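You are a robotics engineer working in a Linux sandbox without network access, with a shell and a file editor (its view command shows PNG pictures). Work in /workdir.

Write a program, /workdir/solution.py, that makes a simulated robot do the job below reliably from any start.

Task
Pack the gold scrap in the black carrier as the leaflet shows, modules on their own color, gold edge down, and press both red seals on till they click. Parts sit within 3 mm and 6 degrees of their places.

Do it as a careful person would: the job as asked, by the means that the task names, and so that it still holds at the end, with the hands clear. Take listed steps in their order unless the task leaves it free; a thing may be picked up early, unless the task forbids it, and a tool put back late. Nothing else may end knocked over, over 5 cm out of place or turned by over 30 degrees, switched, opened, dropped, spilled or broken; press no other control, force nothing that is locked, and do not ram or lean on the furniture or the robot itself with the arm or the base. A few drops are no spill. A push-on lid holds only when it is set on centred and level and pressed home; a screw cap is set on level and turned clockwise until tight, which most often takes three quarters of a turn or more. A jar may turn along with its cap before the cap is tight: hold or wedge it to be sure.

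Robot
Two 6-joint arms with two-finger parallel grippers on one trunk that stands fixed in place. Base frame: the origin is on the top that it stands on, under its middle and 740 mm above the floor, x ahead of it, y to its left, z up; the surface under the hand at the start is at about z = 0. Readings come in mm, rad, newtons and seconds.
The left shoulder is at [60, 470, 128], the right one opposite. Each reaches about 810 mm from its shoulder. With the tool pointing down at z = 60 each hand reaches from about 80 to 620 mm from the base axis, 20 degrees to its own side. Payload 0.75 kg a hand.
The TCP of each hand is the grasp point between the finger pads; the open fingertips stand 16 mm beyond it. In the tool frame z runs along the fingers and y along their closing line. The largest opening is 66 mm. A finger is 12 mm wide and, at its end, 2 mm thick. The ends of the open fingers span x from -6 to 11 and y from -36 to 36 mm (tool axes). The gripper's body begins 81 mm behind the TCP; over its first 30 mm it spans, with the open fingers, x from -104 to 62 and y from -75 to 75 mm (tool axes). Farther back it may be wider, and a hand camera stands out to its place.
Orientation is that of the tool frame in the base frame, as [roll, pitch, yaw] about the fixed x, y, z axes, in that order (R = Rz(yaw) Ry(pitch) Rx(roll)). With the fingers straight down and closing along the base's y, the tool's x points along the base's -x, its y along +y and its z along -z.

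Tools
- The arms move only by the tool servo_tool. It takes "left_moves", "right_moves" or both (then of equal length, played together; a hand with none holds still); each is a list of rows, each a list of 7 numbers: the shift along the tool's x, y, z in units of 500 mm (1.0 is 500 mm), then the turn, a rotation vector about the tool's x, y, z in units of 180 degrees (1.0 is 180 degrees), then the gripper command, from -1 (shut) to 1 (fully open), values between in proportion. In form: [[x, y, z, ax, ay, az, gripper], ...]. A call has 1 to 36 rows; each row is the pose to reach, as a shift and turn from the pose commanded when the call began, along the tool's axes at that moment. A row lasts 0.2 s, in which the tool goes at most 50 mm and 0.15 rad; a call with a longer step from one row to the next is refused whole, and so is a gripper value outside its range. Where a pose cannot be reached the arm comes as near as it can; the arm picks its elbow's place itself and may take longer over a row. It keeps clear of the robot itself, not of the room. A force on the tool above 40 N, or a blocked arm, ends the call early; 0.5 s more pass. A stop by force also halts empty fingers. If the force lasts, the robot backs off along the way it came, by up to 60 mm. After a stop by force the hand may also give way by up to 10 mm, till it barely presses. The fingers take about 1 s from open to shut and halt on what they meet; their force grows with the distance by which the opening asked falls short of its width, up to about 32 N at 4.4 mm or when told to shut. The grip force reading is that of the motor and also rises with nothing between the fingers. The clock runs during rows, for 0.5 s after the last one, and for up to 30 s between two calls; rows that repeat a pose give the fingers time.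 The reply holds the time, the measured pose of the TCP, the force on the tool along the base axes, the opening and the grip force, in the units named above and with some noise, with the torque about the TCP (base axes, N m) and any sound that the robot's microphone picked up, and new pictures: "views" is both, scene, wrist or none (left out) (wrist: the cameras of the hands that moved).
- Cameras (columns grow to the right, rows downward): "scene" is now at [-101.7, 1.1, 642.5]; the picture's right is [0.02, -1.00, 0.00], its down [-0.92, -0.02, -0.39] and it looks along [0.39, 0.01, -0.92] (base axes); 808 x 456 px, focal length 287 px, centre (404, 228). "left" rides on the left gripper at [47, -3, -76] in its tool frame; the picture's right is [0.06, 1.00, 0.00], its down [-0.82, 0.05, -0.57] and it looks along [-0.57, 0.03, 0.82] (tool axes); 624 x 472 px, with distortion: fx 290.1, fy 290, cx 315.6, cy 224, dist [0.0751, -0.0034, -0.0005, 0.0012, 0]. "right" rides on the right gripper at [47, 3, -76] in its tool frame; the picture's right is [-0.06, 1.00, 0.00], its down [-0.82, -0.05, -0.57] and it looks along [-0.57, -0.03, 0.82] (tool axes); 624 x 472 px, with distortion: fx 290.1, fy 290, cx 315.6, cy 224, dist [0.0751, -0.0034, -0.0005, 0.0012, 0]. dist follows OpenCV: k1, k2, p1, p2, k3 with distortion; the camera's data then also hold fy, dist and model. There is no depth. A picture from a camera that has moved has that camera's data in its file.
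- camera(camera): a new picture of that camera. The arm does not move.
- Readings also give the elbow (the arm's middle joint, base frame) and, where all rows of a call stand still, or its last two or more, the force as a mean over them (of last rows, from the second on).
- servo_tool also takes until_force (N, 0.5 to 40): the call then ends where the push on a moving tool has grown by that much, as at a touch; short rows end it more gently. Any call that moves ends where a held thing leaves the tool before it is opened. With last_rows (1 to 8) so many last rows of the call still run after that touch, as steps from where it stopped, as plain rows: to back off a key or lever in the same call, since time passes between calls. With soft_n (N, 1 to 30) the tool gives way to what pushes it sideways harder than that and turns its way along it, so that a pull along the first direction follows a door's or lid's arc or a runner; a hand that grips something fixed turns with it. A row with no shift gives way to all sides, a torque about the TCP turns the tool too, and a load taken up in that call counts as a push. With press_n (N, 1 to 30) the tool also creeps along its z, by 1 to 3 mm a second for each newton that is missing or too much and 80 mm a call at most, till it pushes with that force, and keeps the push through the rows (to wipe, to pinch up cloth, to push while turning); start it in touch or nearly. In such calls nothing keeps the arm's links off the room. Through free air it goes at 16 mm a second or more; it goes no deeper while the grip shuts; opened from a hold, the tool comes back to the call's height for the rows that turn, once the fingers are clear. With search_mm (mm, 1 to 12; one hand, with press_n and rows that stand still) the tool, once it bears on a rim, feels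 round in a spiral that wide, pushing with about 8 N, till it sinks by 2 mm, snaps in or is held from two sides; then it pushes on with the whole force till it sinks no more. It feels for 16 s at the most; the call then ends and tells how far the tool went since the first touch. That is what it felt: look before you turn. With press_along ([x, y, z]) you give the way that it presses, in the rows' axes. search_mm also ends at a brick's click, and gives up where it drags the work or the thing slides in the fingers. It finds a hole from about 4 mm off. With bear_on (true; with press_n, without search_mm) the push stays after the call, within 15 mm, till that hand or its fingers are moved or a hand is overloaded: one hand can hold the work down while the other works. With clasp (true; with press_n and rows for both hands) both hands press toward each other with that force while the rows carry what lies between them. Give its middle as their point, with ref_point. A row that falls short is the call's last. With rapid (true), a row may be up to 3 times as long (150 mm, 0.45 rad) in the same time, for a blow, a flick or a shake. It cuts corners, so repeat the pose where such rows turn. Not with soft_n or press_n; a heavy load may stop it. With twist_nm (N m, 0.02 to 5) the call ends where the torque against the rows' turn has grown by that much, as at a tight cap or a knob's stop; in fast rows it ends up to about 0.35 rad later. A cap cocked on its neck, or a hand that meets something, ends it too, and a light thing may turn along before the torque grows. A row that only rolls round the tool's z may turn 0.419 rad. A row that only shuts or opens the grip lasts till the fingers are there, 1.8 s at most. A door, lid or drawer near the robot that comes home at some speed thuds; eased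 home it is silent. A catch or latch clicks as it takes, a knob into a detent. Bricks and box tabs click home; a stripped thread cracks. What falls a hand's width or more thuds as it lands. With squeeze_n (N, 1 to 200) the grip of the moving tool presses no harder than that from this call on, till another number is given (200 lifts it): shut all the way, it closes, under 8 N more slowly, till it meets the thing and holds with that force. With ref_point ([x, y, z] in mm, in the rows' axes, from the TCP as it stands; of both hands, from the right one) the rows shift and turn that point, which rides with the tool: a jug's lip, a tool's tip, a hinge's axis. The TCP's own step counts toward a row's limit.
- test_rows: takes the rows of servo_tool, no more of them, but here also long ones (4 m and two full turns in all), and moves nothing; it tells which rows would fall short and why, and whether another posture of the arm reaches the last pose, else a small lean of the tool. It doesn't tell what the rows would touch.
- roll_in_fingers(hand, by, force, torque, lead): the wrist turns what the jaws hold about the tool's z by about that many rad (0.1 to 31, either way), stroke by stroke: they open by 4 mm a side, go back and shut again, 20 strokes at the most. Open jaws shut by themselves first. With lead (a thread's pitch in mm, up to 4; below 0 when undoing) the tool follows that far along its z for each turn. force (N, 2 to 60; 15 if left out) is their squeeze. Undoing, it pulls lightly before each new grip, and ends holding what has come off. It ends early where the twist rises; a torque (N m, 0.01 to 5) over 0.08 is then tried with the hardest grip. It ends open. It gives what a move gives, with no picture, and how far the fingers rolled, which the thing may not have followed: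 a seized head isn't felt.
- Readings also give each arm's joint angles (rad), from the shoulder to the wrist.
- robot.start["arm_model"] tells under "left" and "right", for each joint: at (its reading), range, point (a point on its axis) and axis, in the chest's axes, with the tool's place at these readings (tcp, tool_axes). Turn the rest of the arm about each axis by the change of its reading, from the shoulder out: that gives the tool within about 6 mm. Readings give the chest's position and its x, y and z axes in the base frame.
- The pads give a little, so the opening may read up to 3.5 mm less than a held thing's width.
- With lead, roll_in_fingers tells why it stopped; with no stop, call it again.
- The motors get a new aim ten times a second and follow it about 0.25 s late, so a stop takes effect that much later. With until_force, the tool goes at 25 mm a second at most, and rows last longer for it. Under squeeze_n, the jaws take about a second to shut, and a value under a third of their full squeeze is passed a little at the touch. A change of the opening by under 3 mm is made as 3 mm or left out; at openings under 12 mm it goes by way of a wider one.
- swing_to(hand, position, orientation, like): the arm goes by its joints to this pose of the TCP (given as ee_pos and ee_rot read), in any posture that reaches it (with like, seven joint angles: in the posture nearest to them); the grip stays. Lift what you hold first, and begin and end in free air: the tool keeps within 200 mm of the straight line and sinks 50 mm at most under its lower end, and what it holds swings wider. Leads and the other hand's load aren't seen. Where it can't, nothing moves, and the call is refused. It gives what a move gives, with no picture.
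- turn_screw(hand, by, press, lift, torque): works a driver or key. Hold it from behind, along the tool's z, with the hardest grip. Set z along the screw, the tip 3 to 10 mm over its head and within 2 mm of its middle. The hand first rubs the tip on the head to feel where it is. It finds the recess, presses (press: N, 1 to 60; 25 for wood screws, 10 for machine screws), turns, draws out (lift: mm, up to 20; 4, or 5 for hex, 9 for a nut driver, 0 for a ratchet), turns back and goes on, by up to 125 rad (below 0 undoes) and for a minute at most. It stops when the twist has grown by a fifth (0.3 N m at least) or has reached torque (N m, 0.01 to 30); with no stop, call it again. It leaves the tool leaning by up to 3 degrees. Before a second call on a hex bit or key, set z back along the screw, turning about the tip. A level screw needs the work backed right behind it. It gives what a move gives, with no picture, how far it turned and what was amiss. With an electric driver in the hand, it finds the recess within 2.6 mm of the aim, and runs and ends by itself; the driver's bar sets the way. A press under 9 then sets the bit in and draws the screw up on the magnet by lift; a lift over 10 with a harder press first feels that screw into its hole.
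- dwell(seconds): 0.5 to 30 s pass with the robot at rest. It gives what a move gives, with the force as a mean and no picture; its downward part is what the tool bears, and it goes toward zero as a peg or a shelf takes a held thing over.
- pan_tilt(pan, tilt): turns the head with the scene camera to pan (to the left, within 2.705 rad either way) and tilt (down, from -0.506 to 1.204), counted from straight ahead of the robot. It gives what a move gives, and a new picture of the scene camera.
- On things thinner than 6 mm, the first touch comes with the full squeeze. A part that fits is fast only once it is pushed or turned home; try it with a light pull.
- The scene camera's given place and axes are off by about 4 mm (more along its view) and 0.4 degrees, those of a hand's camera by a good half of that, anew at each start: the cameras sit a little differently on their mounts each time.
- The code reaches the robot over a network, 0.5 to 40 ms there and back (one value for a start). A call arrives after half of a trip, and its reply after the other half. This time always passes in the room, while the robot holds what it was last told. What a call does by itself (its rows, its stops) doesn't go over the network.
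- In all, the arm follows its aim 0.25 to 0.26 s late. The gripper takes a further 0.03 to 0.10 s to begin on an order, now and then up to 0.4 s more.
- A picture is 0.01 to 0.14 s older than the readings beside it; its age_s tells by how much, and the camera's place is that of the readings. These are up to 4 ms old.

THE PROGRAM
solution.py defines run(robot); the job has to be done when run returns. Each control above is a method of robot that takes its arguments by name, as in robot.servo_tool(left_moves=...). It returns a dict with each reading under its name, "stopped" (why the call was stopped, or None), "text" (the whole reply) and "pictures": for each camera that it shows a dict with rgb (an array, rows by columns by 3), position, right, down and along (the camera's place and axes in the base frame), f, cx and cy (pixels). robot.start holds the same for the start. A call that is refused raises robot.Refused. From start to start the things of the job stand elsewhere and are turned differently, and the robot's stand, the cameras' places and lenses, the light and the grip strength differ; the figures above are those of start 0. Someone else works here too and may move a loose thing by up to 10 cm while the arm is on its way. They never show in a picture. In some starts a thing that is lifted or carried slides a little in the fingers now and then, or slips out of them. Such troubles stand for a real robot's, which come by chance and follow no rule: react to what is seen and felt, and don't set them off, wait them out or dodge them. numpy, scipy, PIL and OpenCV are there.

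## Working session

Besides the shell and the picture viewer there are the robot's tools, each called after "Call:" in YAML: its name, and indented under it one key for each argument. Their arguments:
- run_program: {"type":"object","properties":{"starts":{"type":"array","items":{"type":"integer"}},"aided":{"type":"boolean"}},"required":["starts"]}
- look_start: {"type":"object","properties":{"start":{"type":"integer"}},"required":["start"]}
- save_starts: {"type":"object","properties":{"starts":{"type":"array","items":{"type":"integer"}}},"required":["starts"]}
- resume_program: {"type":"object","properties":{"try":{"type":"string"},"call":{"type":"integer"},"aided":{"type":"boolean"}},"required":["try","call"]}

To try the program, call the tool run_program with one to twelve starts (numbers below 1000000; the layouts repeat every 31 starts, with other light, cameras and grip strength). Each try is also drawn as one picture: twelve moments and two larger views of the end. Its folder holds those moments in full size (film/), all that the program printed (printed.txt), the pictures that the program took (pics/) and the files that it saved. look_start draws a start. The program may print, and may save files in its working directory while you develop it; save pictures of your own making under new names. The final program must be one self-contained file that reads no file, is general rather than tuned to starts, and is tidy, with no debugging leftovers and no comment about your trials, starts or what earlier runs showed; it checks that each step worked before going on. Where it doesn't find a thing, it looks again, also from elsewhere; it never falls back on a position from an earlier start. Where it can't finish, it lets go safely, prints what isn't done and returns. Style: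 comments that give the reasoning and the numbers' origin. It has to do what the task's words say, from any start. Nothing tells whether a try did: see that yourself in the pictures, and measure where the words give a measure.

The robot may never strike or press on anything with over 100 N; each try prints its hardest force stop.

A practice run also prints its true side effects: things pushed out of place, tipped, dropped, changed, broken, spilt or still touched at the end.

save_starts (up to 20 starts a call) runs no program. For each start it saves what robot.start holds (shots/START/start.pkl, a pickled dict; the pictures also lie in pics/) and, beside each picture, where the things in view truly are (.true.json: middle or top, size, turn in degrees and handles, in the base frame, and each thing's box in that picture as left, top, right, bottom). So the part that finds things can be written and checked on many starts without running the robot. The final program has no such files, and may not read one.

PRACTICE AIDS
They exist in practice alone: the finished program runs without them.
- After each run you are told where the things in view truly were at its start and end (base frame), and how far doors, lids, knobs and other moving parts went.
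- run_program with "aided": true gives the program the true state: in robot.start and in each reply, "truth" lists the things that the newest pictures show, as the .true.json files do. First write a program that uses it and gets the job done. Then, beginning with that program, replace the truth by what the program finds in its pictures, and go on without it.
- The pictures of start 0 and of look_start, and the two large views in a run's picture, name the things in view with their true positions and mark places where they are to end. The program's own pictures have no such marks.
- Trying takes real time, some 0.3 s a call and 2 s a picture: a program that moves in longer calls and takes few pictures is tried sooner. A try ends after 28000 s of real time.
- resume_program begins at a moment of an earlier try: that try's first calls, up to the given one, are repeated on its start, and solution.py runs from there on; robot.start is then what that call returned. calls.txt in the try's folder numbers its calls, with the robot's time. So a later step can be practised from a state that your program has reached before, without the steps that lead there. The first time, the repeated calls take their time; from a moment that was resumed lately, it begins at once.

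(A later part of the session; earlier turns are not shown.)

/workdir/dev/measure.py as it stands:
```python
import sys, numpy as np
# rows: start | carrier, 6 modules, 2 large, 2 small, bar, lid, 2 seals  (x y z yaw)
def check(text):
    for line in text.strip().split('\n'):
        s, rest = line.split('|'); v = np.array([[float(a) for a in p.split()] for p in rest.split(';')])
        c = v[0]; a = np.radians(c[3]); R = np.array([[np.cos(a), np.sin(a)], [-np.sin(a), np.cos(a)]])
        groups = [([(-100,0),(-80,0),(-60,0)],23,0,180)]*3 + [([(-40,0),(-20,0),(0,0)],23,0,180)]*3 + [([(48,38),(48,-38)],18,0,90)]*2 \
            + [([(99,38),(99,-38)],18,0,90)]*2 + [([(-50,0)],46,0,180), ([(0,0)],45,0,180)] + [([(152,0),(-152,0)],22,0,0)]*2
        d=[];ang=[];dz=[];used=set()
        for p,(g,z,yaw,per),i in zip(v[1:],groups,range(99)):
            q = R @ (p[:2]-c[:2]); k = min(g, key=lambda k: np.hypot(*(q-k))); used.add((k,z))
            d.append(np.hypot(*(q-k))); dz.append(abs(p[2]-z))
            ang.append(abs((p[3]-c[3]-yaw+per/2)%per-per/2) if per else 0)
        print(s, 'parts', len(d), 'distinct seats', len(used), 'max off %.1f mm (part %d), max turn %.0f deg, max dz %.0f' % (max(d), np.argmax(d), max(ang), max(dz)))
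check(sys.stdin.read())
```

Call:
run_program:
  starts: [331,332,333,334,335,336,337,338,339,340]
  aided: false

```text
start 331: the program ran to its end; ended at 1178 s after 586 calls; force stops 0; side effects: none; picture: runs/041_start331/film.png
truly, at the start (base frame, mm): shipping carrier middle [173.0, 23.0, 26.0], turned -79.0 degrees; memory module middle [285.0, -231.0, 23.0], turned -90.0 degrees; memory module middle [285.0, -309.0, 23.0], turned -90.0 degrees; memory module middle [285.0, -257.0, 23.0], turned -90.0 degrees; memory module middle [285.0, -335.0, 23.0], turned -90.0 degrees; memory module middle [285.0, -205.0, 23.0], turned -90.0 degrees; memory module middle [285.0, -283.0, 23.0], turned -90.0 degrees; large ceramic chip middle [430.0, -170.0, 20.0], turned -90.0 degrees; large ceramic chip middle [433.0, -319.0, 20.0], turned -95.0 degrees; small ceramic chip middle [430.0, -260.0, 19.0], turned -84.0 degrees; small ceramic chip middle [445.0, -384.0, 19.0], turned -91.0 degrees; keeper bar middle [372.0, 158.0, 8.0], turned -47.0 degrees; carrier lid middle [333.0, 337.0, 37.0], turned 177.0 degrees; press seal middle [452.0, 22.0, 9.0], turned 140.0 degrees; press seal middle [490.0, -104.0, 9.0], turned -155.0 degrees; packing leaflet middle [619.0, 20.0, 133.0], turned -90.0 degrees
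truly, at the end (base frame, mm): shipping carrier middle [173.0, 22.0, 26.0], turned -79.0 degrees; memory module middle [154.0, 120.0, 23.0], turned -79.0 degrees; memory module middle [161.0, 81.0, 23.0], turned 101.0 degrees; memory module middle [158.0, 100.0, 23.0], turned 101.0 degrees; memory module middle [173.0, 21.0, 23.0], turned -79.0 degrees; memory module middle [165.0, 61.0, 23.0], turned -79.0 degrees; memory module middle [169.0, 41.0, 23.0], turned 101.0 degrees; large ceramic chip middle [146.0, -33.0, 18.0], turned -169.0 degrees; large ceramic chip middle [221.0, -18.0, 18.0], turned -169.0 degrees; small ceramic chip middle [155.0, -83.0, 18.0], turned -79.0 degrees; small ceramic chip middle [230.0, -68.0, 18.0], turned -168.0 degrees; keeper bar middle [164.0, 71.0, 46.0], turned -79.0 degrees; carrier lid middle [173.0, 21.0, 45.0], turned 101.0 degrees; press seal middle [144.0, 171.0, 22.0], turned 127.0 degrees; press seal middle [202.0, -127.0, 22.0], turned -55.0 degrees
the right arm was stopped: stopped in row 6 (right hand): the held thing left the tool; the commanded pose is now the measured one
the blue module has slipped out
Packed and sealed.

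start 332: the program ran to its end; ended at 1490 s after 757 calls; force stops 0; side effects: none; picture: runs/041_start332/film.png
truly, at the start (base frame, mm): shipping carrier middle [214.0, 31.0, 26.0], turned -111.0 degrees; memory module middle [285.0, -231.0, 23.0], turned -90.0 degrees; memory module middle [285.0, -309.0, 23.0], turned -90.0 degrees; memory module middle [285.0, -257.0, 23.0], turned -90.0 degrees; memory module middle [285.0, -335.0, 23.0], turned -90.0 degrees; memory module middle [285.0, -205.0, 23.0], turned -90.0 degrees; memory module middle [285.0, -283.0, 23.0], turned -90.0 degrees; large ceramic chip middle [431.0, -180.0, 20.0], turned -95.0 degrees; large ceramic chip middle [430.0, -315.0, 20.0], turned -90.0 degrees; small ceramic chip middle [419.0, -243.0, 20.0], turned -87.0 degrees; small ceramic chip middle [423.0, -382.0, 20.0], turned -76.0 degrees; keeper bar middle [463.0, 14.0, 8.0], turned -95.0 degrees; carrier lid middle [433.0, 411.0, 37.0], turned -168.0 degrees; press seal middle [483.0, -91.0, 9.0], turned 179.0 degrees; press seal middle [385.0, -93.0, 9.0], turned 10.0 degrees; packing leaflet middle [619.0, -32.0, 133.0], turned -92.0 degrees
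truly, at the end (base frame, mm): shipping carrier middle [215.0, 30.0, 26.0], turned -112.0 degrees; memory module middle [252.0, 122.0, 23.0], turned -111.0 degrees; memory module middle [237.0, 85.0, 23.0], turned -112.0 degrees; memory module middle [245.0, 104.0, 23.0], turned -112.0 degrees; memory module middle [215.0, 29.0, 23.0], turned 68.0 degrees; memory module middle [230.0, 66.0, 23.0], turned 68.0 degrees; memory module middle [223.0, 48.0, 23.0], turned 68.0 degrees; large ceramic chip middle [161.0, -1.0, 18.0], turned 159.0 degrees; large ceramic chip middle [232.0, -28.0, 18.0], turned -22.0 degrees; small ceramic chip middle [142.0, -48.0, 18.0], turned -22.0 degrees; small ceramic chip middle [213.0, -77.0, 18.0], turned 68.0 degrees; keeper bar middle [233.0, 76.0, 46.0], turned -111.0 degrees; carrier lid middle [215.0, 30.0, 45.0], turned 68.0 degrees; press seal middle [159.0, -112.0, 22.0], turned -157.0 degrees; press seal middle [271.0, 171.0, 22.0], turned -88.0 degrees
the large chip does not go down into its place
the small chip does not go down into its place
the fingers missed the seal
Packed and sealed.

start 333: the program ran to its end; ended at 944 s after 518 calls; force stops 0; side effects: none; picture: runs/041_start333/film.png
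truly, at the start (base frame, mm): shipping carrier middle [270.0, -62.0, 26.0], turned -94.0 degrees; memory module middle [285.0, -331.0, 23.0], turned -90.0 degrees; memory module middle [285.0, -409.0, 23.0], turned -90.0 degrees; memory module middle [285.0, -357.0, 23.0], turned -90.0 degrees; memory module middle [285.0, -435.0, 23.0], turned -90.0 degrees; memory module middle [285.0, -305.0, 23.0], turned -90.0 degrees; memory module middle [285.0, -383.0, 23.0], turned -90.0 degrees; large ceramic chip middle [431.0, -263.0, 20.0], turned -88.0 degrees; large ceramic chip middle [429.0, -405.0, 20.0], turned -93.0 degrees; small ceramic chip middle [437.0, -343.0, 20.0], turned -91.0 degrees; small ceramic chip middle [442.0, -477.0, 20.0], turned -86.0 degrees; keeper bar middle [459.0, -54.0, 8.0], turned -119.0 degrees; carrier lid middle [239.0, 273.0, 37.0], turned 2.0 degrees; press seal middle [420.0, 96.0, 9.0], turned 66.0 degrees; press seal middle [470.0, -186.0, 9.0], turned 36.0 degrees; hank of wire middle [671.0, -469.0, 6.0], turned -43.0 degrees
truly, at the end (base frame, mm): shipping carrier middle [270.0, -62.0, 26.0], turned -94.0 degrees; memory module middle [277.0, 38.0, 23.0], turned 85.0 degrees; memory module middle [274.0, -2.0, 23.0], turned -94.0 degrees; memory module middle [275.0, 18.0, 23.0], turned 86.0 degrees; memory module middle [270.0, -61.0, 23.0], turned 86.0 degrees; memory module middle [273.0, -22.0, 23.0], turned 86.0 degrees; memory module middle [271.0, -41.0, 23.0], turned -94.0 degrees; large ceramic chip middle [228.0, -106.0, 18.0], turned 176.0 degrees; large ceramic chip middle [303.0, -112.0, 18.0], turned 176.0 degrees; small ceramic chip middle [225.0, -157.0, 18.0], turned -95.0 degrees; small ceramic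 chip middle [299.0, -163.0, 18.0], turned -5.0 degrees; keeper bar middle [274.0, -12.0, 46.0], turned -94.0 degrees; carrier lid middle [269.0, -62.0, 45.0], turned -94.0 degrees; press seal middle [281.0, 90.0, 22.0], turned -25.0 degrees; press seal middle [258.0, -213.0, 22.0], turned 122.0 degrees
Packed and sealed.

start 334: the program ran to its end; ended at 1326 s after 679 calls; force stops 0; side effects: none; picture: runs/041_start334/film.png
truly, at the start (base frame, mm): shipping carrier middle [251.0, 88.0, 26.0], turned -89.0 degrees; memory module middle [235.0, -181.0, 23.0], turned -90.0 degrees; memory module middle [235.0, -259.0, 23.0], turned -90.0 degrees; memory module middle [235.0, -207.0, 23.0], turned -90.0 degrees; memory module middle [235.0, -285.0, 23.0], turned -90.0 degrees; memory module middle [235.0, -155.0, 23.0], turned -90.0 degrees; memory module middle [235.0, -233.0, 23.0], turned -90.0 degrees; large ceramic chip middle [380.0, -120.0, 20.0], turned -90.0 degrees; large ceramic chip middle [383.0, -265.0, 20.0], turned -93.0 degrees; small ceramic chip middle [380.0, -195.0, 20.0], turned -90.0 degrees; small ceramic chip middle [380.0, -330.0, 20.0], turned -90.0 degrees; keeper bar middle [404.0, 146.0, 8.0], turned 115.0 degrees; carrier lid middle [323.0, 402.0, 37.0], turned -177.0 degrees; press seal middle [442.0, -262.0, 9.0], turned -87.0 degrees; press seal middle [447.0, -187.0, 9.0], turned 143.0 degrees; packing leaflet middle [559.0, 88.0, 133.0], turned -89.0 degrees
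truly, at the end (base frame, mm): shipping carrier middle [251.0, 88.0, 26.0], turned -89.0 degrees; memory module middle [249.0, 187.0, 23.0], turned 91.0 degrees; memory module middle [250.0, 148.0, 23.0], turned -89.0 degrees; memory module middle [250.0, 168.0, 23.0], turned 91.0 degrees; memory module middle [251.0, 88.0, 23.0], turned 91.0 degrees; memory module middle [250.0, 128.0, 23.0], turned 91.0 degrees; memory module middle [250.0, 108.0, 23.0], turned -89.0 degrees; large ceramic chip middle [213.0, 39.0, 18.0], turned 1.0 degrees; large ceramic chip middle [290.0, 40.0, 18.0], turned -179.0 degrees; small ceramic chip middle [215.0, -12.0, 18.0], turned -179.0 degrees; small ceramic chip middle [290.0, -11.0, 18.0], turned -179.0 degrees; keeper bar middle [250.0, 137.0, 46.0], turned 91.0 degrees; carrier lid middle [251.0, 88.0, 45.0], turned 91.0 degrees; press seal middle [253.0, -64.0, 22.0], turned 5.0 degrees; press seal middle [248.0, 240.0, 22.0], turned 53.0 degrees; dead circuit board middle [600.0, -490.0, 8.0], turned -85.0 degrees
the right arm was stopped: stopped in row 6 (right hand): the held thing left the tool; the commanded pose is now the measured one
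the green module has slipped out
the blue module does not go down into its place
the right hand does not settle where it should
Packed and sealed.

start 335: the program ran to its end; ended at 2091 s after 1005 calls; force stops 0; side effects: none; picture: runs/041_start335/film.png
truly, at the start (base frame, mm): shipping carrier middle [282.0, -104.0, 26.0], turned 171.0 degrees; memory module middle [285.0, -331.0, 23.0], turned -90.0 degrees; memory module middle [285.0, -409.0, 23.0], turned -90.0 degrees; memory module middle [285.0, -357.0, 23.0], turned -90.0 degrees; memory module middle [285.0, -435.0, 23.0], turned -90.0 degrees; memory module middle [285.0, -305.0, 23.0], turned -90.0 degrees; memory module middle [285.0, -383.0, 23.0], turned -90.0 degrees; large ceramic chip middle [428.0, -278.0, 20.0], turned -83.0 degrees; large ceramic chip middle [431.0, -420.0, 20.0], turned -93.0 degrees; small ceramic chip middle [435.0, -363.0, 17.0], turned -86.0 degrees; small ceramic chip middle [420.0, -480.0, 20.0], turned -95.0 degrees; keeper bar middle [225.0, 72.0, 8.0], turned -5.0 degrees; carrier lid middle [226.0, 269.0, 37.0], turned -179.0 degrees; press seal middle [450.0, 92.0, 9.0], turned -78.0 degrees; press seal middle [504.0, -270.0, 9.0], turned -147.0 degrees
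truly, at the end (base frame, mm): shipping carrier middle [300.0, -112.0, 26.0], turned 168.0 degrees; memory module middle [398.0, -132.0, 23.0], turned 169.0 degrees; memory module middle [358.0, -124.0, 23.0], turned 168.0 degrees; memory module middle [378.0, -128.0, 23.0], turned 169.0 degrees; memory module middle [306.0, -103.0, 33.0], turned -11.0 degrees; memory module middle [339.0, -120.0, 23.0], turned -12.0 degrees; memory module middle [322.0, -112.0, 28.0], turned 155.0 degrees; large ceramic chip middle [260.0, -65.0, 18.0], turned 78.0 degrees; large ceramic chip middle [245.0, -139.0, 18.0], turned 78.0 degrees; small ceramic chip middle [211.0, -56.0, 18.0], turned 168.0 degrees; small ceramic chip middle [195.0, -129.0, 18.0], turned 168.0 degrees; keeper bar middle [331.0, -265.0, 16.0], turned 73.0 degrees; carrier lid middle [387.0, 342.0, 37.0], turned 19.0 degrees; press seal middle [450.0, 92.0, 9.0], turned -78.0 degrees; press seal middle [504.0, -270.0, 9.0], turned -147.0 degrees
the lid does not go down into its place
the left hand does not settle where it should
the left hand does not settle where it should
the left hand does not settle where it should
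the left hand does not settle where it should
the lid is not where it was
the lid does not go down into its place
the lid does not go down into its place
the lid does not go down into its place
the left hand does not settle where it should
the lid does not go down into its place
the lid does not go down into its place
the left arm was stopped: stopped in row 17 (left hand): the held thing left the tool; the commanded pose is now the measured one
the lid has slipped out
Not done: lid, seal, seal

start 336: the program ran to its end; ended at 1102 s after 601 calls; force stops 0; side effects: none; picture: runs/041_start336/film.png
truly, at the start (base frame, mm): shipping carrier middle [201.0, 31.0, 26.0], turned -92.0 degrees; memory module middle [235.0, -181.0, 23.0], turned -90.0 degrees; memory module middle [235.0, -259.0, 23.0], turned -90.0 degrees; memory module middle [235.0, -207.0, 23.0], turned -90.0 degrees; memory module middle [235.0, -285.0, 23.0], turned -90.0 degrees; memory module middle [235.0, -155.0, 23.0], turned -90.0 degrees; memory module middle [235.0, -233.0, 23.0], turned -90.0 degrees; large ceramic chip middle [378.0, -127.0, 20.0], turned -89.0 degrees; large ceramic chip middle [380.0, -265.0, 20.0], turned -90.0 degrees; small ceramic chip middle [377.0, -194.0, 20.0], turned -97.0 degrees; small ceramic chip middle [380.0, -330.0, 20.0], turned -90.0 degrees; keeper bar middle [385.0, 178.0, 8.0], turned 115.0 degrees; carrier lid middle [327.0, 402.0, 37.0], turned -9.0 degrees; press seal middle [341.0, 28.0, 9.0], turned 41.0 degrees; press seal middle [485.0, -175.0, 9.0], turned -20.0 degrees; packing leaflet middle [569.0, 70.0, 133.0], turned -90.0 degrees
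truly, at the end (base frame, mm): shipping carrier middle [200.0, 31.0, 26.0], turned -92.0 degrees; memory module middle [204.0, 131.0, 23.0], turned 88.0 degrees; memory module middle [202.0, 91.0, 23.0], turned 88.0 degrees; memory module middle [203.0, 111.0, 23.0], turned -92.0 degrees; memory module middle [200.0, 31.0, 23.0], turned -92.0 degrees; memory module middle [201.0, 71.0, 23.0], turned -92.0 degrees; memory module middle [201.0, 51.0, 23.0], turned -92.0 degrees; large ceramic chip middle [161.0, -15.0, 18.0], turned -2.0 degrees; large ceramic chip middle [237.0, -18.0, 18.0], turned 178.0 degrees; small ceramic chip middle [159.0, -66.0, 18.0], turned -2.0 degrees; small ceramic chip middle [234.0, -70.0, 18.0], turned 178.0 degrees; keeper bar middle [201.0, 81.0, 46.0], turned 88.0 degrees; carrier lid middle [200.0, 32.0, 45.0], turned -92.0 degrees; press seal middle [206.0, 183.0, 22.0], turned -52.0 degrees; press seal middle [195.0, -121.0, 22.0], turned 22.0 degrees; dead circuit board middle [600.0, -490.0, 8.0], turned -85.0 degrees
the green module does not go down into its place
Packed and sealed.

start 337: the program ran to its end; ended at 1304 s after 676 calls; force stops 0; side effects: none; picture: runs/041_start337/film.png
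truly, at the start (base frame, mm): shipping carrier middle [292.0, 64.0, 26.0], turned -84.0 degrees; memory module middle [285.0, -231.0, 23.0], turned -90.0 degrees; memory module middle [285.0, -309.0, 23.0], turned -90.0 degrees; memory module middle [279.0, -256.0, 23.0], turned -90.0 degrees; memory module middle [285.0, -335.0, 23.0], turned -90.0 degrees; memory module middle [285.0, -205.0, 23.0], turned -90.0 degrees; memory module middle [285.0, -283.0, 23.0], turned -90.0 degrees; large ceramic chip middle [435.0, -178.0, 20.0], turned -86.0 degrees; large ceramic chip middle [431.0, -309.0, 20.0], turned -86.0 degrees; small ceramic chip middle [439.0, -242.0, 20.0], turned -83.0 degrees; small ceramic chip middle [428.0, -375.0, 20.0], turned -90.0 degrees; keeper bar middle [433.0, -22.0, 8.0], turned 78.0 degrees; carrier lid middle [358.0, 390.0, 37.0], turned 172.0 degrees; press seal middle [551.0, -344.0, 9.0], turned -173.0 degrees; press seal middle [496.0, 25.0, 9.0], turned 120.0 degrees; packing leaflet middle [624.0, 8.0, 133.0], turned -90.0 degrees
truly, at the end (base frame, mm): shipping carrier middle [290.0, 64.0, 26.0], turned -84.0 degrees; memory module middle [280.0, 164.0, 23.0], turned 96.0 degrees; memory module middle [284.0, 124.0, 23.0], turned -85.0 degrees; memory module middle [282.0, 143.0, 23.0], turned 96.0 degrees; memory module middle [290.0, 64.0, 23.0], turned 96.0 degrees; memory module middle [286.0, 104.0, 23.0], turned 96.0 degrees; memory module middle [288.0, 84.0, 23.0], turned -84.0 degrees; large ceramic chip middle [258.0, 13.0, 18.0], turned -174.0 degrees; large ceramic chip middle [334.0, 21.0, 18.0], turned -174.0 degrees; small ceramic chip middle [263.0, -38.0, 18.0], turned 6.0 degrees; small ceramic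 chip middle [338.0, -30.0, 18.0], turned -84.0 degrees; keeper bar middle [285.0, 114.0, 46.0], turned 96.0 degrees; carrier lid middle [290.0, 65.0, 45.0], turned 96.0 degrees; press seal middle [306.0, -87.0, 22.0], turned -77.0 degrees; press seal middle [275.0, 215.0, 22.0], turned 80.0 degrees
the right arm was stopped: stopped in row 18 (right hand): the held thing left the tool; the commanded pose is now the measured one
the blue module has slipped out
Packed and sealed.

start 338: the program ran to its end; ended at 1150 s after 578 calls; force stops 0; side effects: none; picture: runs/041_start338/film.png
truly, at the start (base frame, mm): shipping carrier middle [305.0, -38.0, 26.0], turned -89.0 degrees; memory module middle [285.0, -281.0, 23.0], turned -90.0 degrees; memory module middle [285.0, -359.0, 23.0], turned -90.0 degrees; memory module middle [285.0, -307.0, 23.0], turned -90.0 degrees; memory module middle [285.0, -385.0, 23.0], turned -90.0 degrees; memory module middle [285.0, -255.0, 23.0], turned -90.0 degrees; memory module middle [285.0, -333.0, 23.0], turned -90.0 degrees; large ceramic chip middle [434.0, -226.0, 20.0], turned -96.0 degrees; large ceramic chip middle [429.0, -357.0, 20.0], turned -96.0 degrees; small ceramic chip middle [430.0, -295.0, 20.0], turned -90.0 degrees; small ceramic chip middle [430.0, -430.0, 20.0], turned -90.0 degrees; keeper bar middle [440.0, 72.0, 8.0], turned 82.0 degrees; carrier lid middle [325.0, 278.0, 37.0], turned -13.0 degrees; press seal middle [447.0, -140.0, 9.0], turned -31.0 degrees; press seal middle [492.0, 69.0, 9.0], turned 1.0 degrees; packing leaflet middle [619.0, -30.0, 133.0], turned -90.0 degrees
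truly, at the end (base frame, mm): shipping carrier middle [303.0, -36.0, 26.0], turned -89.0 degrees; memory module middle [301.0, 64.0, 23.0], turned 91.0 degrees; memory module middle [302.0, 24.0, 23.0], turned 91.0 degrees; memory module middle [302.0, 44.0, 23.0], turned 91.0 degrees; memory module middle [303.0, -36.0, 23.0], turned 91.0 degrees; memory module middle [302.0, 4.0, 23.0], turned -89.0 degrees; memory module middle [303.0, -16.0, 23.0], turned -89.0 degrees; large ceramic chip middle [266.0, -85.0, 18.0], turned -179.0 degrees; large ceramic chip middle [343.0, -83.0, 18.0], turned 1.0 degrees; small ceramic chip middle [267.0, -135.0, 18.0], turned 1.0 degrees; small ceramic chip middle [343.0, -134.0, 18.0], turned 1.0 degrees; keeper bar middle [303.0, 13.0, 46.0], turned 91.0 degrees; carrier lid middle [303.0, -37.0, 45.0], turned 91.0 degrees; press seal middle [306.0, -188.0, 22.0], turned 62.0 degrees; press seal middle [301.0, 116.0, 22.0], turned -66.0 degrees
the seal does not go down into its place
the seal does not go down into its place
Packed and sealed.

start 339: the program ran to its end; ended at 1171 s after 615 calls; force stops 0; side effects: none; picture: runs/041_start339/film.png
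truly, at the start (base frame, mm): shipping carrier middle [284.0, 30.0, 26.0], turned -90.0 degrees; memory module middle [285.0, -231.0, 23.0], turned -90.0 degrees; memory module middle [285.0, -309.0, 23.0], turned -90.0 degrees; memory module middle [285.0, -257.0, 23.0], turned -90.0 degrees; memory module middle [285.0, -335.0, 23.0], turned -90.0 degrees; memory module middle [285.0, -205.0, 23.0], turned -90.0 degrees; memory module middle [285.0, -283.0, 23.0], turned -90.0 degrees; large ceramic chip middle [428.0, -164.0, 20.0], turned -95.0 degrees; large ceramic chip middle [430.0, -315.0, 20.0], turned -90.0 degrees; small ceramic chip middle [424.0, -249.0, 20.0], turned -78.0 degrees; small ceramic chip middle [433.0, -377.0, 20.0], turned -95.0 degrees; keeper bar middle [429.0, -3.0, 8.0], turned -102.0 degrees; carrier lid middle [374.0, 400.0, 37.0], turned 175.0 degrees; press seal middle [295.0, -170.0, 9.0], turned -158.0 degrees; press seal middle [523.0, -247.0, 9.0], turned 20.0 degrees; packing leaflet middle [587.0, 31.0, 133.0], turned -87.0 degrees
truly, at the end (base frame, mm): shipping carrier middle [284.0, 30.0, 26.0], turned -90.0 degrees; memory module middle [284.0, 130.0, 23.0], turned 90.0 degrees; memory module middle [283.0, 90.0, 23.0], turned 90.0 degrees; memory module middle [283.0, 110.0, 23.0], turned 90.0 degrees; memory module middle [284.0, 30.0, 23.0], turned -90.0 degrees; memory module middle [283.0, 70.0, 23.0], turned 90.0 degrees; memory module middle [283.0, 50.0, 23.0], turned -90.0 degrees; large ceramic chip middle [246.0, -18.0, 18.0], turned -180.0 degrees; large ceramic chip middle [323.0, -18.0, 18.0], turned -180.0 degrees; small ceramic chip middle [246.0, -68.0, 18.0], turned 1.0 degrees; small ceramic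 chip middle [322.0, -69.0, 18.0], turned -90.0 degrees; keeper bar middle [284.0, 80.0, 46.0], turned -90.0 degrees; carrier lid middle [284.0, 30.0, 45.0], turned 90.0 degrees; press seal middle [283.0, 182.0, 22.0], turned 114.0 degrees; press seal middle [285.0, -122.0, 22.0], turned 110.0 degrees
the right hand does not settle where it should
the right hand does not settle where it should
Packed and sealed.

start 340: the program ran to its end; ended at 1082 s after 597 calls; force stops 0; side effects: none; picture: runs/041_start340/film.png
truly, at the start (base frame, mm): shipping carrier middle [236.0, -42.0, 26.0], turned -86.0 degrees; memory module middle [235.0, -281.0, 23.0], turned -90.0 degrees; memory module middle [235.0, -359.0, 23.0], turned -90.0 degrees; memory module middle [235.0, -307.0, 23.0], turned -90.0 degrees; memory module middle [235.0, -385.0, 23.0], turned -90.0 degrees; memory module middle [235.0, -255.0, 23.0], turned -90.0 degrees; memory module middle [235.0, -333.0, 23.0], turned -90.0 degrees; large ceramic chip middle [380.0, -220.0, 20.0], turned -90.0 degrees; large ceramic chip middle [383.0, -360.0, 20.0], turned -84.0 degrees; small ceramic chip middle [372.0, -299.0, 20.0], turned -87.0 degrees; small ceramic chip middle [377.0, -432.0, 20.0], turned -84.0 degrees; keeper bar middle [392.0, 119.0, 8.0], turned 84.0 degrees; carrier lid middle [131.0, 268.0, 37.0], turned -179.0 degrees; press seal middle [380.0, 5.0, 9.0], turned 114.0 degrees; press seal middle [474.0, -360.0, 9.0], turned -132.0 degrees; packing leaflet middle [569.0, -30.0, 133.0], turned -90.0 degrees
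truly, at the end (base frame, mm): shipping carrier middle [236.0, -41.0, 26.0], turned -86.0 degrees; memory module middle [229.0, 58.0, 23.0], turned 95.0 degrees; memory module middle [231.0, 18.0, 23.0], turned 94.0 degrees; memory module middle [229.0, 38.0, 23.0], turned 94.0 degrees; memory module middle [236.0, -41.0, 23.0], turned 95.0 degrees; memory module middle [233.0, -1.0, 23.0], turned 95.0 degrees; memory module middle [235.0, -21.0, 23.0], turned 95.0 degrees; large ceramic chip middle [202.0, -93.0, 18.0], turned 4.0 degrees; large ceramic chip middle [277.0, -86.0, 18.0], turned -175.0 degrees; small ceramic chip middle [207.0, -144.0, 18.0], turned 94.0 degrees; small ceramic chip middle [283.0, -137.0, 18.0], turned -175.0 degrees; keeper bar middle [232.0, 9.0, 46.0], turned 95.0 degrees; carrier lid middle [235.0, -41.0, 45.0], turned -86.0 degrees; press seal middle [224.0, 110.0, 22.0], turned 117.0 degrees; press seal middle [248.0, -193.0, 22.0], turned -41.0 degrees; dead circuit board middle [600.0, -590.0, 8.0], turned -85.0 degrees
the seal does not go down into its place
the seal does not go down into its place
Packed and sealed.
```

```bash
cd /workdir && python3 dev/measure.py <<'E'
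331|173 22 26 -79;154 120 23 -79;161 81 23 101;158 100 23 101;173 21 23 -79;165 61 23 -79;169 41 23 101;146 -33 18 -169;221 -18 18 -169;155 -83 18 -79;230 -68 18 -168;164 71 46 -79;173 21 45 101;144 171 22 127;202 -127 22 -55
332|215 30 26 -112;252 122 23 -111;237 85 23 -112;245 104 23 -112;215 29 23 68;230 66 23 68;223 48 23 68;161 -1 18 159;232 -28 18 -22;142 -48 18 -22;213 -77 18 68;233 76 46 -111;215 30 45 68;159 -112 22 -157;271 171 22 -88
333|270 -62 26 -94;277 38 23 85;274 -2 23 -94;275 18 23 86;270 -61 23 86;273 -22 23 86;271 -41 23 -94;228 -106 18 176;303 -112 18 176;225 -157 18 -95;299 -163 18 -5;274 -12 46 -94;269 -62 45 -94;281 90 22 -25;258 -213 22 122
334|251 88 26 -89;249 187 23 91;250 148 23 -89;250 168 23 91;251 88 23 91;250 128 23 91;250 108 23 -89;213 39 18 1;290 40 18 -179;215 -12 18 -179;290 -11 18 -179;250 137 46 91;251 88 45 91;253 -64 22 5;248 240 22 53
336|200 31 26 -92;204 131 23 88;202 91 23 88;203 111 23 -92;200 31 23 -92;201 71 23 -92;201 51 23 -92;161 -15 18 -2;237 -18 18 178;159 -66 18 -2;234 -70 18 178;201 81 46 88;200 32 45 -92;206 183 22 -52;195 -121 22 22
337|290 64 26 -84;280 164 23 96;284 124 23 -85;282 143 23 96;290 64 23 96;286 104 23 96;288 84 23 -84;258 13 18 -174;334 21 18 -174;263 -38 18 6;338 -30 18 -84;285 114 46 96;290 65 45 96;306 -87 22 -77;275 215 22 80
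338|303 -36 26 -89;301 64 23 91;302 24 23 91;302 44 23 91;303 -36 23 91;302 4 23 -89;303 -16 23 -89;266 -85 18 -179;343 -83 18 1;267 -135 18 1;343 -134 18 1;303 13 46 91;303 -37 45 91;306 -188 22 62;301 116 22 -66
339|284 30 26 -90;284 130 23 90;283 90 23 90;283 110 23 90;284 30 23 -90;283 70 23 90;283 50 23 -90;246 -18 18 -180;323 -18 18 -180;246 -68 18 1;322 -69 18 -90;284 80 46 -90;284 30 45 90;283 182 22 114;285 -122 22 110
340|236 -41 26 -86;229 58 23 95;231 18 23 94;229 38 23 94;236 -41 23 95;233 -1 23 95;235 -21 23 95;202 -93 18 4;277 -86 18 -175;207 -144 18 94;283 -137 18 -175;232 9 46 95;235 -41 45 -86;224 110 22 117;248 -193 22 -41
E
ls runs/041_start335 runs/041_start335/film; ls runs/041_start335/pics | wc -l; ls runs/041_start335/pics | head -8; grep -n -v -E "servo_tool" runs/041_start335/calls.txt | awk '{printf "%s ", $0; if (NR%6==0) print ""}' | cut -c1-220 | sed -n 1,70p
```

```text
331 parts 14 distinct seats 14 max off 1.5 mm (part 7), max turn 1 deg, max dz 0
332 parts 14 distinct seats 14 max off 1.4 mm (part 12), max turn 1 deg, max dz 0
333 parts 14 distinct seats 14 max off 2.0 mm (part 9), max turn 1 deg, max dz 0
334 parts 14 distinct seats 14 max off 1.0 mm (part 0), max turn 0 deg, max dz 0
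336 parts 14 distinct seats 14 max off 1.0 mm (part 11), max turn 0 deg, max dz 0
337 parts 14 distinct seats 14 max off 1.4 mm (part 7), max turn 1 deg, max dz 0
338 parts 14 distinct seats 14 max off 1.3 mm (part 10), max turn 0 deg, max dz 0
339 parts 14 distinct seats 14 max off 1.0 mm (part 7), max turn 1 deg, max dz 0
340 parts 14 distinct seats 14 max off 2.6 mm (part 8), max turn 1 deg, max dz 0
runs/041_start335:
calls.txt
film
film.png
pics
printed.txt
solution.py

runs/041_start335/film:
00_0s.png
01_48s.png
02_108s.png
03_215s.png
04_361s.png
05_560s.png
06_770s.png
07_1054s.png
08_1314s.png
09_1571s.png
10_1770s.png
11_2091s.png
754
000_left.json
000_left.png
000_right.json
000_right.png
000_scene.json
000_scene.png
003_scene.json
003_scene.png
1:1 1.3 s swing_to 2:2 2.7 s swing_to 3:3 3.8 s pan_tilt 6:6 14.1 s camera 8:8 17.0 s camera 11:11 23.8 s swing_to 
13:13 27.6 s camera 15:15 31.8 s camera 17:17 34.7 s camera 19:19 38.1 s camera 21:21 40.1 s camera 24:24 47.4 s swing_to 
25:25 48.4 s pan_tilt 27:27 50.8 s camera 29:29 56.1 s camera 31:31 60.4 s camera 34:34 75.1 s swing_to 35:35 76.1 s pan_tilt 
37:37 79.5 s camera 40:40 86.2 s camera 44:44 96.8 s camera 46:46 108.2 s camera 49:49 123.9 s camera 52:52 140.0 s camera 
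55:55 148.0 s camera 57:57 153.2 s camera 60:60 167.9 s camera 71:71 199.9 s camera 72:72 199.9 s camera 74:74 202.8 s camera 
75:75 202.8 s camera 78:78 208.9 s camera 79:79 208.9 s camera 81:81 211.4 s camera 82:82 211.4 s camera 84:84 213.1 s camera 
85:85 213.1 s camera 87:87 214.7 s camera 88:88 214.8 s camera 93:93 220.6 s camera 94:94 220.6 s camera 97:97 241.1 s swing_to 
101:101 267.3 s camera 110:110 290.3 s camera 112:112 292.9 s camera 117:117 303.9 s camera 120:120 309.4 s camera 122:122 312.2 s camera 
125:125 317.8 s camera 127:127 319.6 s camera 129:129 320.6 s camera 131:131 322.1 s camera 136:136 327.4 s camera 139:139 333.4 s camera 
148:148 355.4 s camera 150:150 358.0 s camera 153:153 363.6 s camera 155:155 366.4 s camera 157:157 369.4 s camera 159:159 372.2 s camera 
161:161 375.1 s camera 163:163 377.9 s camera 165:165 379.7 s camera 167:167 380.8 s camera 169:169 382.2 s camera 174:174 387.5 s camera 
176:176 392.5 s camera 186:186 413.6 s camera 187:187 413.6 s camera 189:189 417.0 s camera 190:190 417.0 s camera 195:195 428.7 s camera 
196:196 428.7 s camera 198:198 432.2 s camera 199:199 432.2 s camera 201:201 435.7 s camera 202:202 435.7 s camera 204:204 439.2 s camera 
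205:205 439.2 s camera 207:207 441.7 s camera 208:208 441.7 s camera 210:210 443.6 s camera 211:211 443.6 s camera 213:213 445.7 s camera 
214:214 445.8 s camera 219:219 451.6 s camera 220:220 451.6 s camera 223:223 458.3 s camera 232:232 475.5 s swing_to 237:237 487.3 s camera 
238:238 487.3 s camera 240:240 490.6 s camera 241:241 490.6 s camera 243:243 494.0 s camera 244:244 494.0 s camera 246:246 497.4 s camera 
247:247 497.4 s camera 249:249 500.9 s camera 250:250 500.9 s camera 252:252 504.3 s camera 253:253 504.3 s camera 257:257 513.3 s camera 
258:258 513.3 s camera 260:260 515.8 s camera 261:261 515.8 s camera 263:263 517.7 s camera 264:264 517.7 s camera 266:266 519.9 s camera 
267:267 519.9 s camera 272:272 525.7 s camera 273:273 525.8 s camera 275:275 531.3 s camera 285:285 551.7 s swing_to 289:289 561.9 s camera 
290:290 561.9 s camera 292:292 565.1 s camera 293:293 565.1 s camera 298:298 576.6 s camera 299:299 576.6 s camera 302:302 582.7 s camera 
303:303 582.7 s camera 305:305 586.0 s camera 306:306 586.0 s camera 309:309 592.1 s camera 310:310 592.1 s camera 312:312 594.4 s camera 
313:313 594.4 s camera 315:315 596.0 s camera 316:316 596.0 s camera 318:318 598.1 s camera 319:319 598.1 s camera 324:324 603.8 s camera 
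325:325 603.8 s camera 327:327 609.0 s camera 334:334 619.1 s camera 337:337 625.7 s swing_to 340:340 633.3 s camera 342:342 636.0 s camera 
345:345 641.6 s camera 347:347 644.5 s camera 349:349 647.4 s camera 352:352 653.0 s camera 354:354 655.9 s camera 356:356 658.8 s camera 
358:358 661.8 s camera 360:360 663.2 s camera 363:363 667.9 s camera 366:366 672.5 s camera 369:369 677.2 s camera 374:374 682.2 s camera 
377:377 690.8 s camera 384:384 701.1 s camera 387:387 709.2 s camera 389:389 712.0 s camera 391:391 715.0 s camera 393:393 717.9 s camera 
395:395 720.9 s camera 397:397 723.8 s camera 399:399 726.7 s camera 401:401 729.6 s camera 403:403 731.1 s camera 408:408 736.2 s camera 
410:410 741.5 s camera 417:417 751.4 s camera 420:420 757.7 s camera 422:422 760.5 s camera 424:424 763.5 s camera 426:426 765.0 s camera 
429:429 769.8 s camera 434:434 775.0 s camera 437:437 781.8 s camera 444:444 792.4 s camera 447:447 798.6 s camera 449:449 801.5 s camera 
451:451 804.7 s camera 453:453 806.5 s camera 458:458 811.5 s camera 462:462 830.9 s camera 469:469 841.1 s camera 474:474 860.5 s camera 
475:475 860.5 s camera 477:477 863.7 s camera 478:478 863.7 s camera 480:480 867.0 s camera 481:481 867.0 s camera 483:483 869.3 s camera 
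484:484 869.4 s camera 489:489 874.9 s camera 490:490 874.9 s camera 493:493 882.2 s camera 500:500 892.6 s camera 503:503 901.9 s swing_to 
509:509 932.1 s camera 510:510 932.1 s camera 512:512 935.2 s camera 513:513 935.2 s camera 519:519 949.1 s camera 520:520 949.1 s camera 
522:522 952.2 s camera 523:523 952.3 s camera 528:528 963.5 s camera 529:529 963.5 s camera 531:531 965.9 s camera 532:532 966.0 s camera 
535:535 971.9 s camera 536:536 971.9 s camera 539:539 977.8 s camera 540:540 977.8 s camera 543:543 983.6 s camera 544:544 983.6 s camera 
547:547 989.4 s camera 548:548 989.4 s camera 551:551 995.3 s camera 552:552 995.3 s camera 555:555 1001.1 s camera 556:556 1001.1 s camera 
560:560 1007.6 s camera 561:561 1007.6 s camera 565:565 1026.9 s swing_to 569:569 1047.8 s camera 570:570 1047.8 s camera 572:572 1050.7 s camera 
573:573 1050.7 s camera 578:578 1085.2 s swing_to 582:582 1105.5 s camera 590:590 1117.2 s camera 593:593 1125.2 s camera 600:600 1135.5 s camera 
606:606 1164.8 s camera 607:607 1164.8 s camera 609:609 1167.7 s camera 610:610 1167.7 s camera 615:615 1189.3 s swing_to 619:619 1210.7 s camera 
620:620 1210.7 s camera 622:622 1213.6 s camera 623:623 1213.6 s camera 628:628 1244.4 s swing_to 632:632 1263.3 s camera 633:633 1263.3 s camera 
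635:635 1266.2 s camera 636:636 1266.2 s camera 641:641 1301.4 s swing_to 644:644 1318.5 s camera 652:652 1330.0 s camera 655:655 1339.1 s swing_to 
656:656 1340.1 s pan_tilt 658:658 1343.7 s camera 661:661 1350.0 s camera 665:665 1361.3 s camera 669:669 1384.2 s camera 677:677 1397.2 s camera 
682:682 1423.5 s camera 683:683 1423.5 s camera 685:685 1426.5 s camera 686:686 1426.5 s camera 692:692 1440.3 s camera 693:693 1440.3 s camera 
697:697 1448.8 s camera 698:698 1448.8 s camera 700:700 1451.2 s camera 701:701 1451.2 s camera 704:704 1457.0 s camera 705:705 1457.0 s camera 
708:708 1462.7 s camera 709:709 1462.7 s camera 712:712 1468.5 s camera 713:713 1468.5 s camera 716:716 1474.3 s camera 717:717 1474.3 s camera 
720:720 1480.0 s camera 721:721 1480.0 s camera 724:724 1485.8 s camera 725:725 1485.8 s camera 728:728 1491.5 s camera 729:729 1491.5 s camera 
733:733 1515.9 s swing_to 737:737 1536.1 s camera 738:738 1536.1 s camera 740:740 1538.9 s camera 741:741 1538.9 s camera 743:743 1541.9 s camera 
744:744 1541.9 s camera 747:747 1547.6 s camera 748:748 1547.6 s camera 754:754 1561.4 s camera 755:755 1561.4 s camera 757:757 1563.9 s camera 
758:758 1563.9 s camera 761:761 1569.6 s camera 762:762 1569.6 s camera 765:765 1575.4 s camera 766:766 1575.4 s camera 769:769 1581.1 s camera 
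770:770 1581.1 s camera 773:773 1586.8 s camera 774:774 1586.8 s camera 777:777 1592.5 s camera 778:778 1592.5 s camera 781:781 1598.2 s camera 
782:782 1598.2 s camera 785:785 1603.9 s camera 786:786 1603.9 s camera 790:790 1629.4 s swing_to 795:795 1651.7 s camera 796:796 1651.7 s camera 
798:798 1654.4 s camera 799:799 1654.5 s camera 803:803 1662.8 s camera 804:804 1662.8 s camera 807:807 1668.5 s camera 808:808 1668.5 s camera 
811:811 1674.2 s camera 812:812 1674.2 s camera 814:814 1677.1 s camera 815:815 1677.1 s camera 817:817 1680.1 s camera 818:818 1680.1 s camera 
820:820 1682.5 s camera 821:821 1682.5 s camera 824:824 1688.5 s camera 825:825 1688.5 s camera 828:828 1694.2 s camera 829:829 1694.2 s camera 
832:832 1700.0 s camera 833:833 1700.0 s camera 836:836 1705.7 s camera 837:837 1705.7 s camera 840:840 1711.4 s camera 841:841 1711.4 s camera 
844:844 1717.2 s camera 845:845 1717.2 s camera 848:848 1722.9 s camera 849:849 1722.9 s camera 853:853 1742.0 s camera 861:861 1753.8 s camera 
864:864 1763.0 s swing_to 867:867 1769.4 s swing_to 868:868 1770.4 s pan_tilt 870:870 1774.2 s camera 873:873 1781.0 s camera 877:877 1792.1 s camera 
880:880 1813.3 s camera 887:887 1823.5 s camera 892:892 1848.9 s camera 893:893 1848.9 s camera 895:895 1851.8 s camera 896:896 1851.8 s camera 
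901:901 1877.4 s swing_to 905:905 1895.2 s camera 906:906 1895.2 s camera 908:908 1898.4 s camera 909:909 1898.4 s camera 913:913 1906.9 s camera 
914:914 1906.9 s camera 916:916 1909.3 s camera 917:917 1909.3 s camera 920:920 1915.1 s camera 921:921 1915.2 s camera 924:924 1920.9 s camera 
925:925 1920.9 s camera 928:928 1926.7 s camera 929:929 1926.7 s camera 932:932 1932.5 s camera 933:933 1932.5 s camera 936:936 1938.3 s camera 
937:937 1938.3 s camera 940:940 1944.1 s camera 941:941 1944.1 s camera 944:944 1949.9 s camera 945:945 1949.9 s camera 949:949 1962.3 s camera 
950:950 1962.3 s camera 952:952 1965.1 s camera 953:953 1965.1 s camera 958:958 1976.5 s camera 959:959 1976.5 s camera 961:961 1979.6 s camera 
962:962 1979.6 s camera 964:964 1982.0 s camera 965:965 1982.0 s camera 968:968 1987.8 s camera 969:969 1987.8 s camera 972:972 1993.6 s camera 
973:973 1993.6 s camera 976:976 1999.4 s camera 977:977 1999.5 s camera 981:981 2006.0 s camera 982:982 2006.0 s camera 986:986 2012.3 s camera 
987:987 2012.3 s camera 991:991 2018.6 s camera 992:992 2018.6 s camera 995:995 2024.4 s camera 996:996 2024.4 s camera 1000:1000 2059.6 s swing_to 
1005:1005 2091.4 s swing_to 
```

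View /workdir/runs/041_start335/film.png

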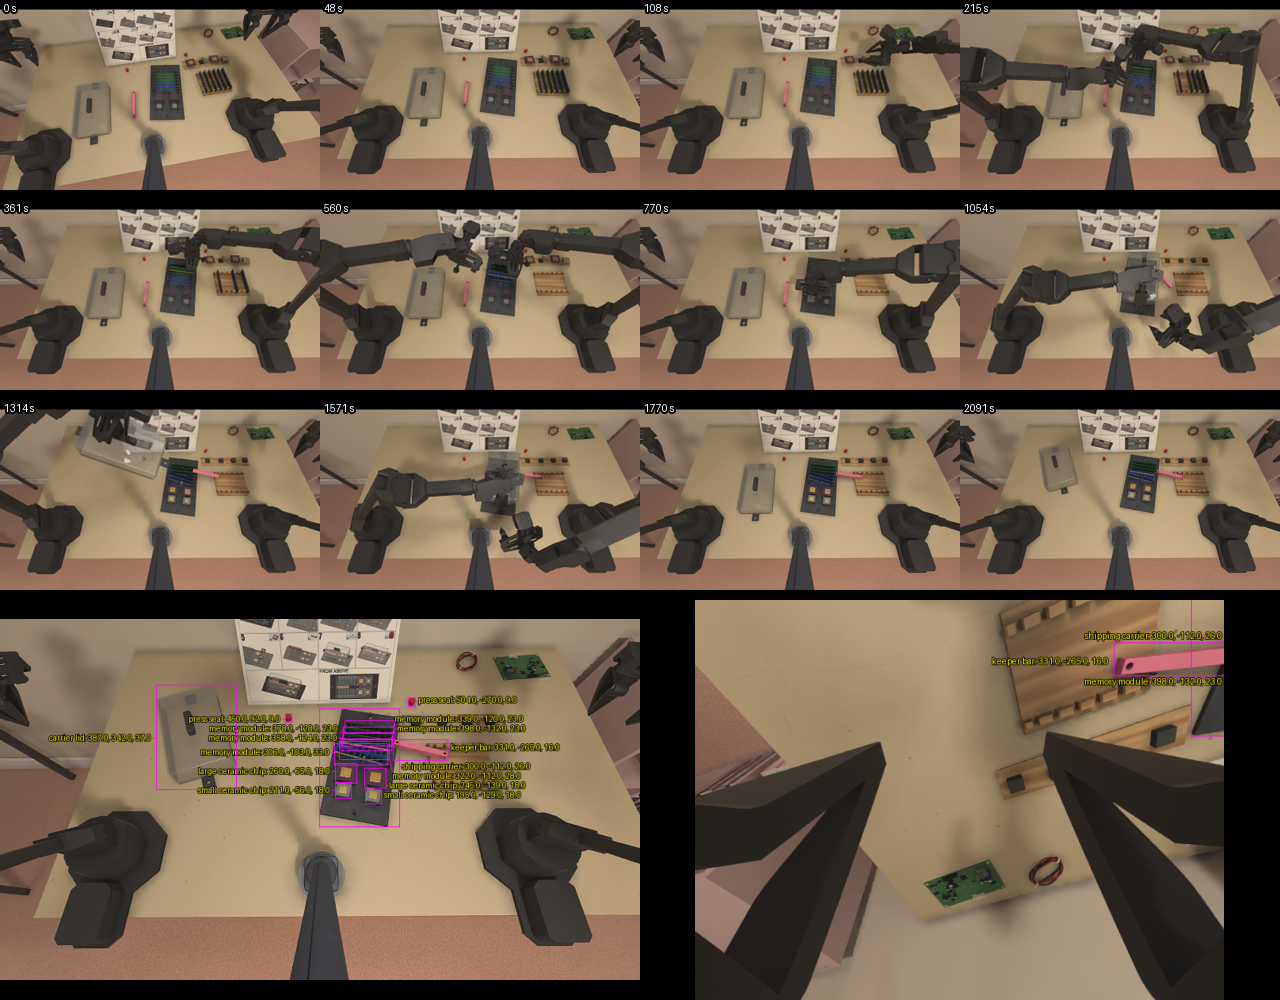

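```bash
cd /workdir && cat > dev/sheet.py <<'E'
import sys, glob, cv2, numpy as np
run, out = sys.argv[1], 'v/a.png'
tiles=[]
for n in sys.argv[2:]:
    f=sorted(glob.glob(f'runs/{run}/pics/{int(n):03d}_*.png'))[0]
    im=cv2.imread(f); im=cv2.resize(im,(624,472)); im=(255*(im/255.)**0.6).astype('uint8')
    cv2.putText(im,f.split('/')[-1],(5,20),0,0.7,(255,255,255),2); tiles.append(im)
while len(tiles)%3: tiles.append(0*tiles[0])
cv2.imwrite(out,np.vstack([np.hstack(tiles[i:i+3]) for i in range(0,len(tiles),3)]))
E
python3 dev/sheet.py 041_start335 257 260 263 266 272 273 309 318 324
```

```text
Traceback (most recent call last):
  File "/workdir/dev/sheet.py", line 5, in <module>
    f=sorted(glob.glob(f'runs/{run}/pics/{int(n):03d}_*.png'))[0]
      ~~~~~~~~~~~~~~~~~~~~~~~~~~~~~~~~~~~~~~~~~~~~~~~~~~~~~~~~^^^
IndexError: list index out of range
```

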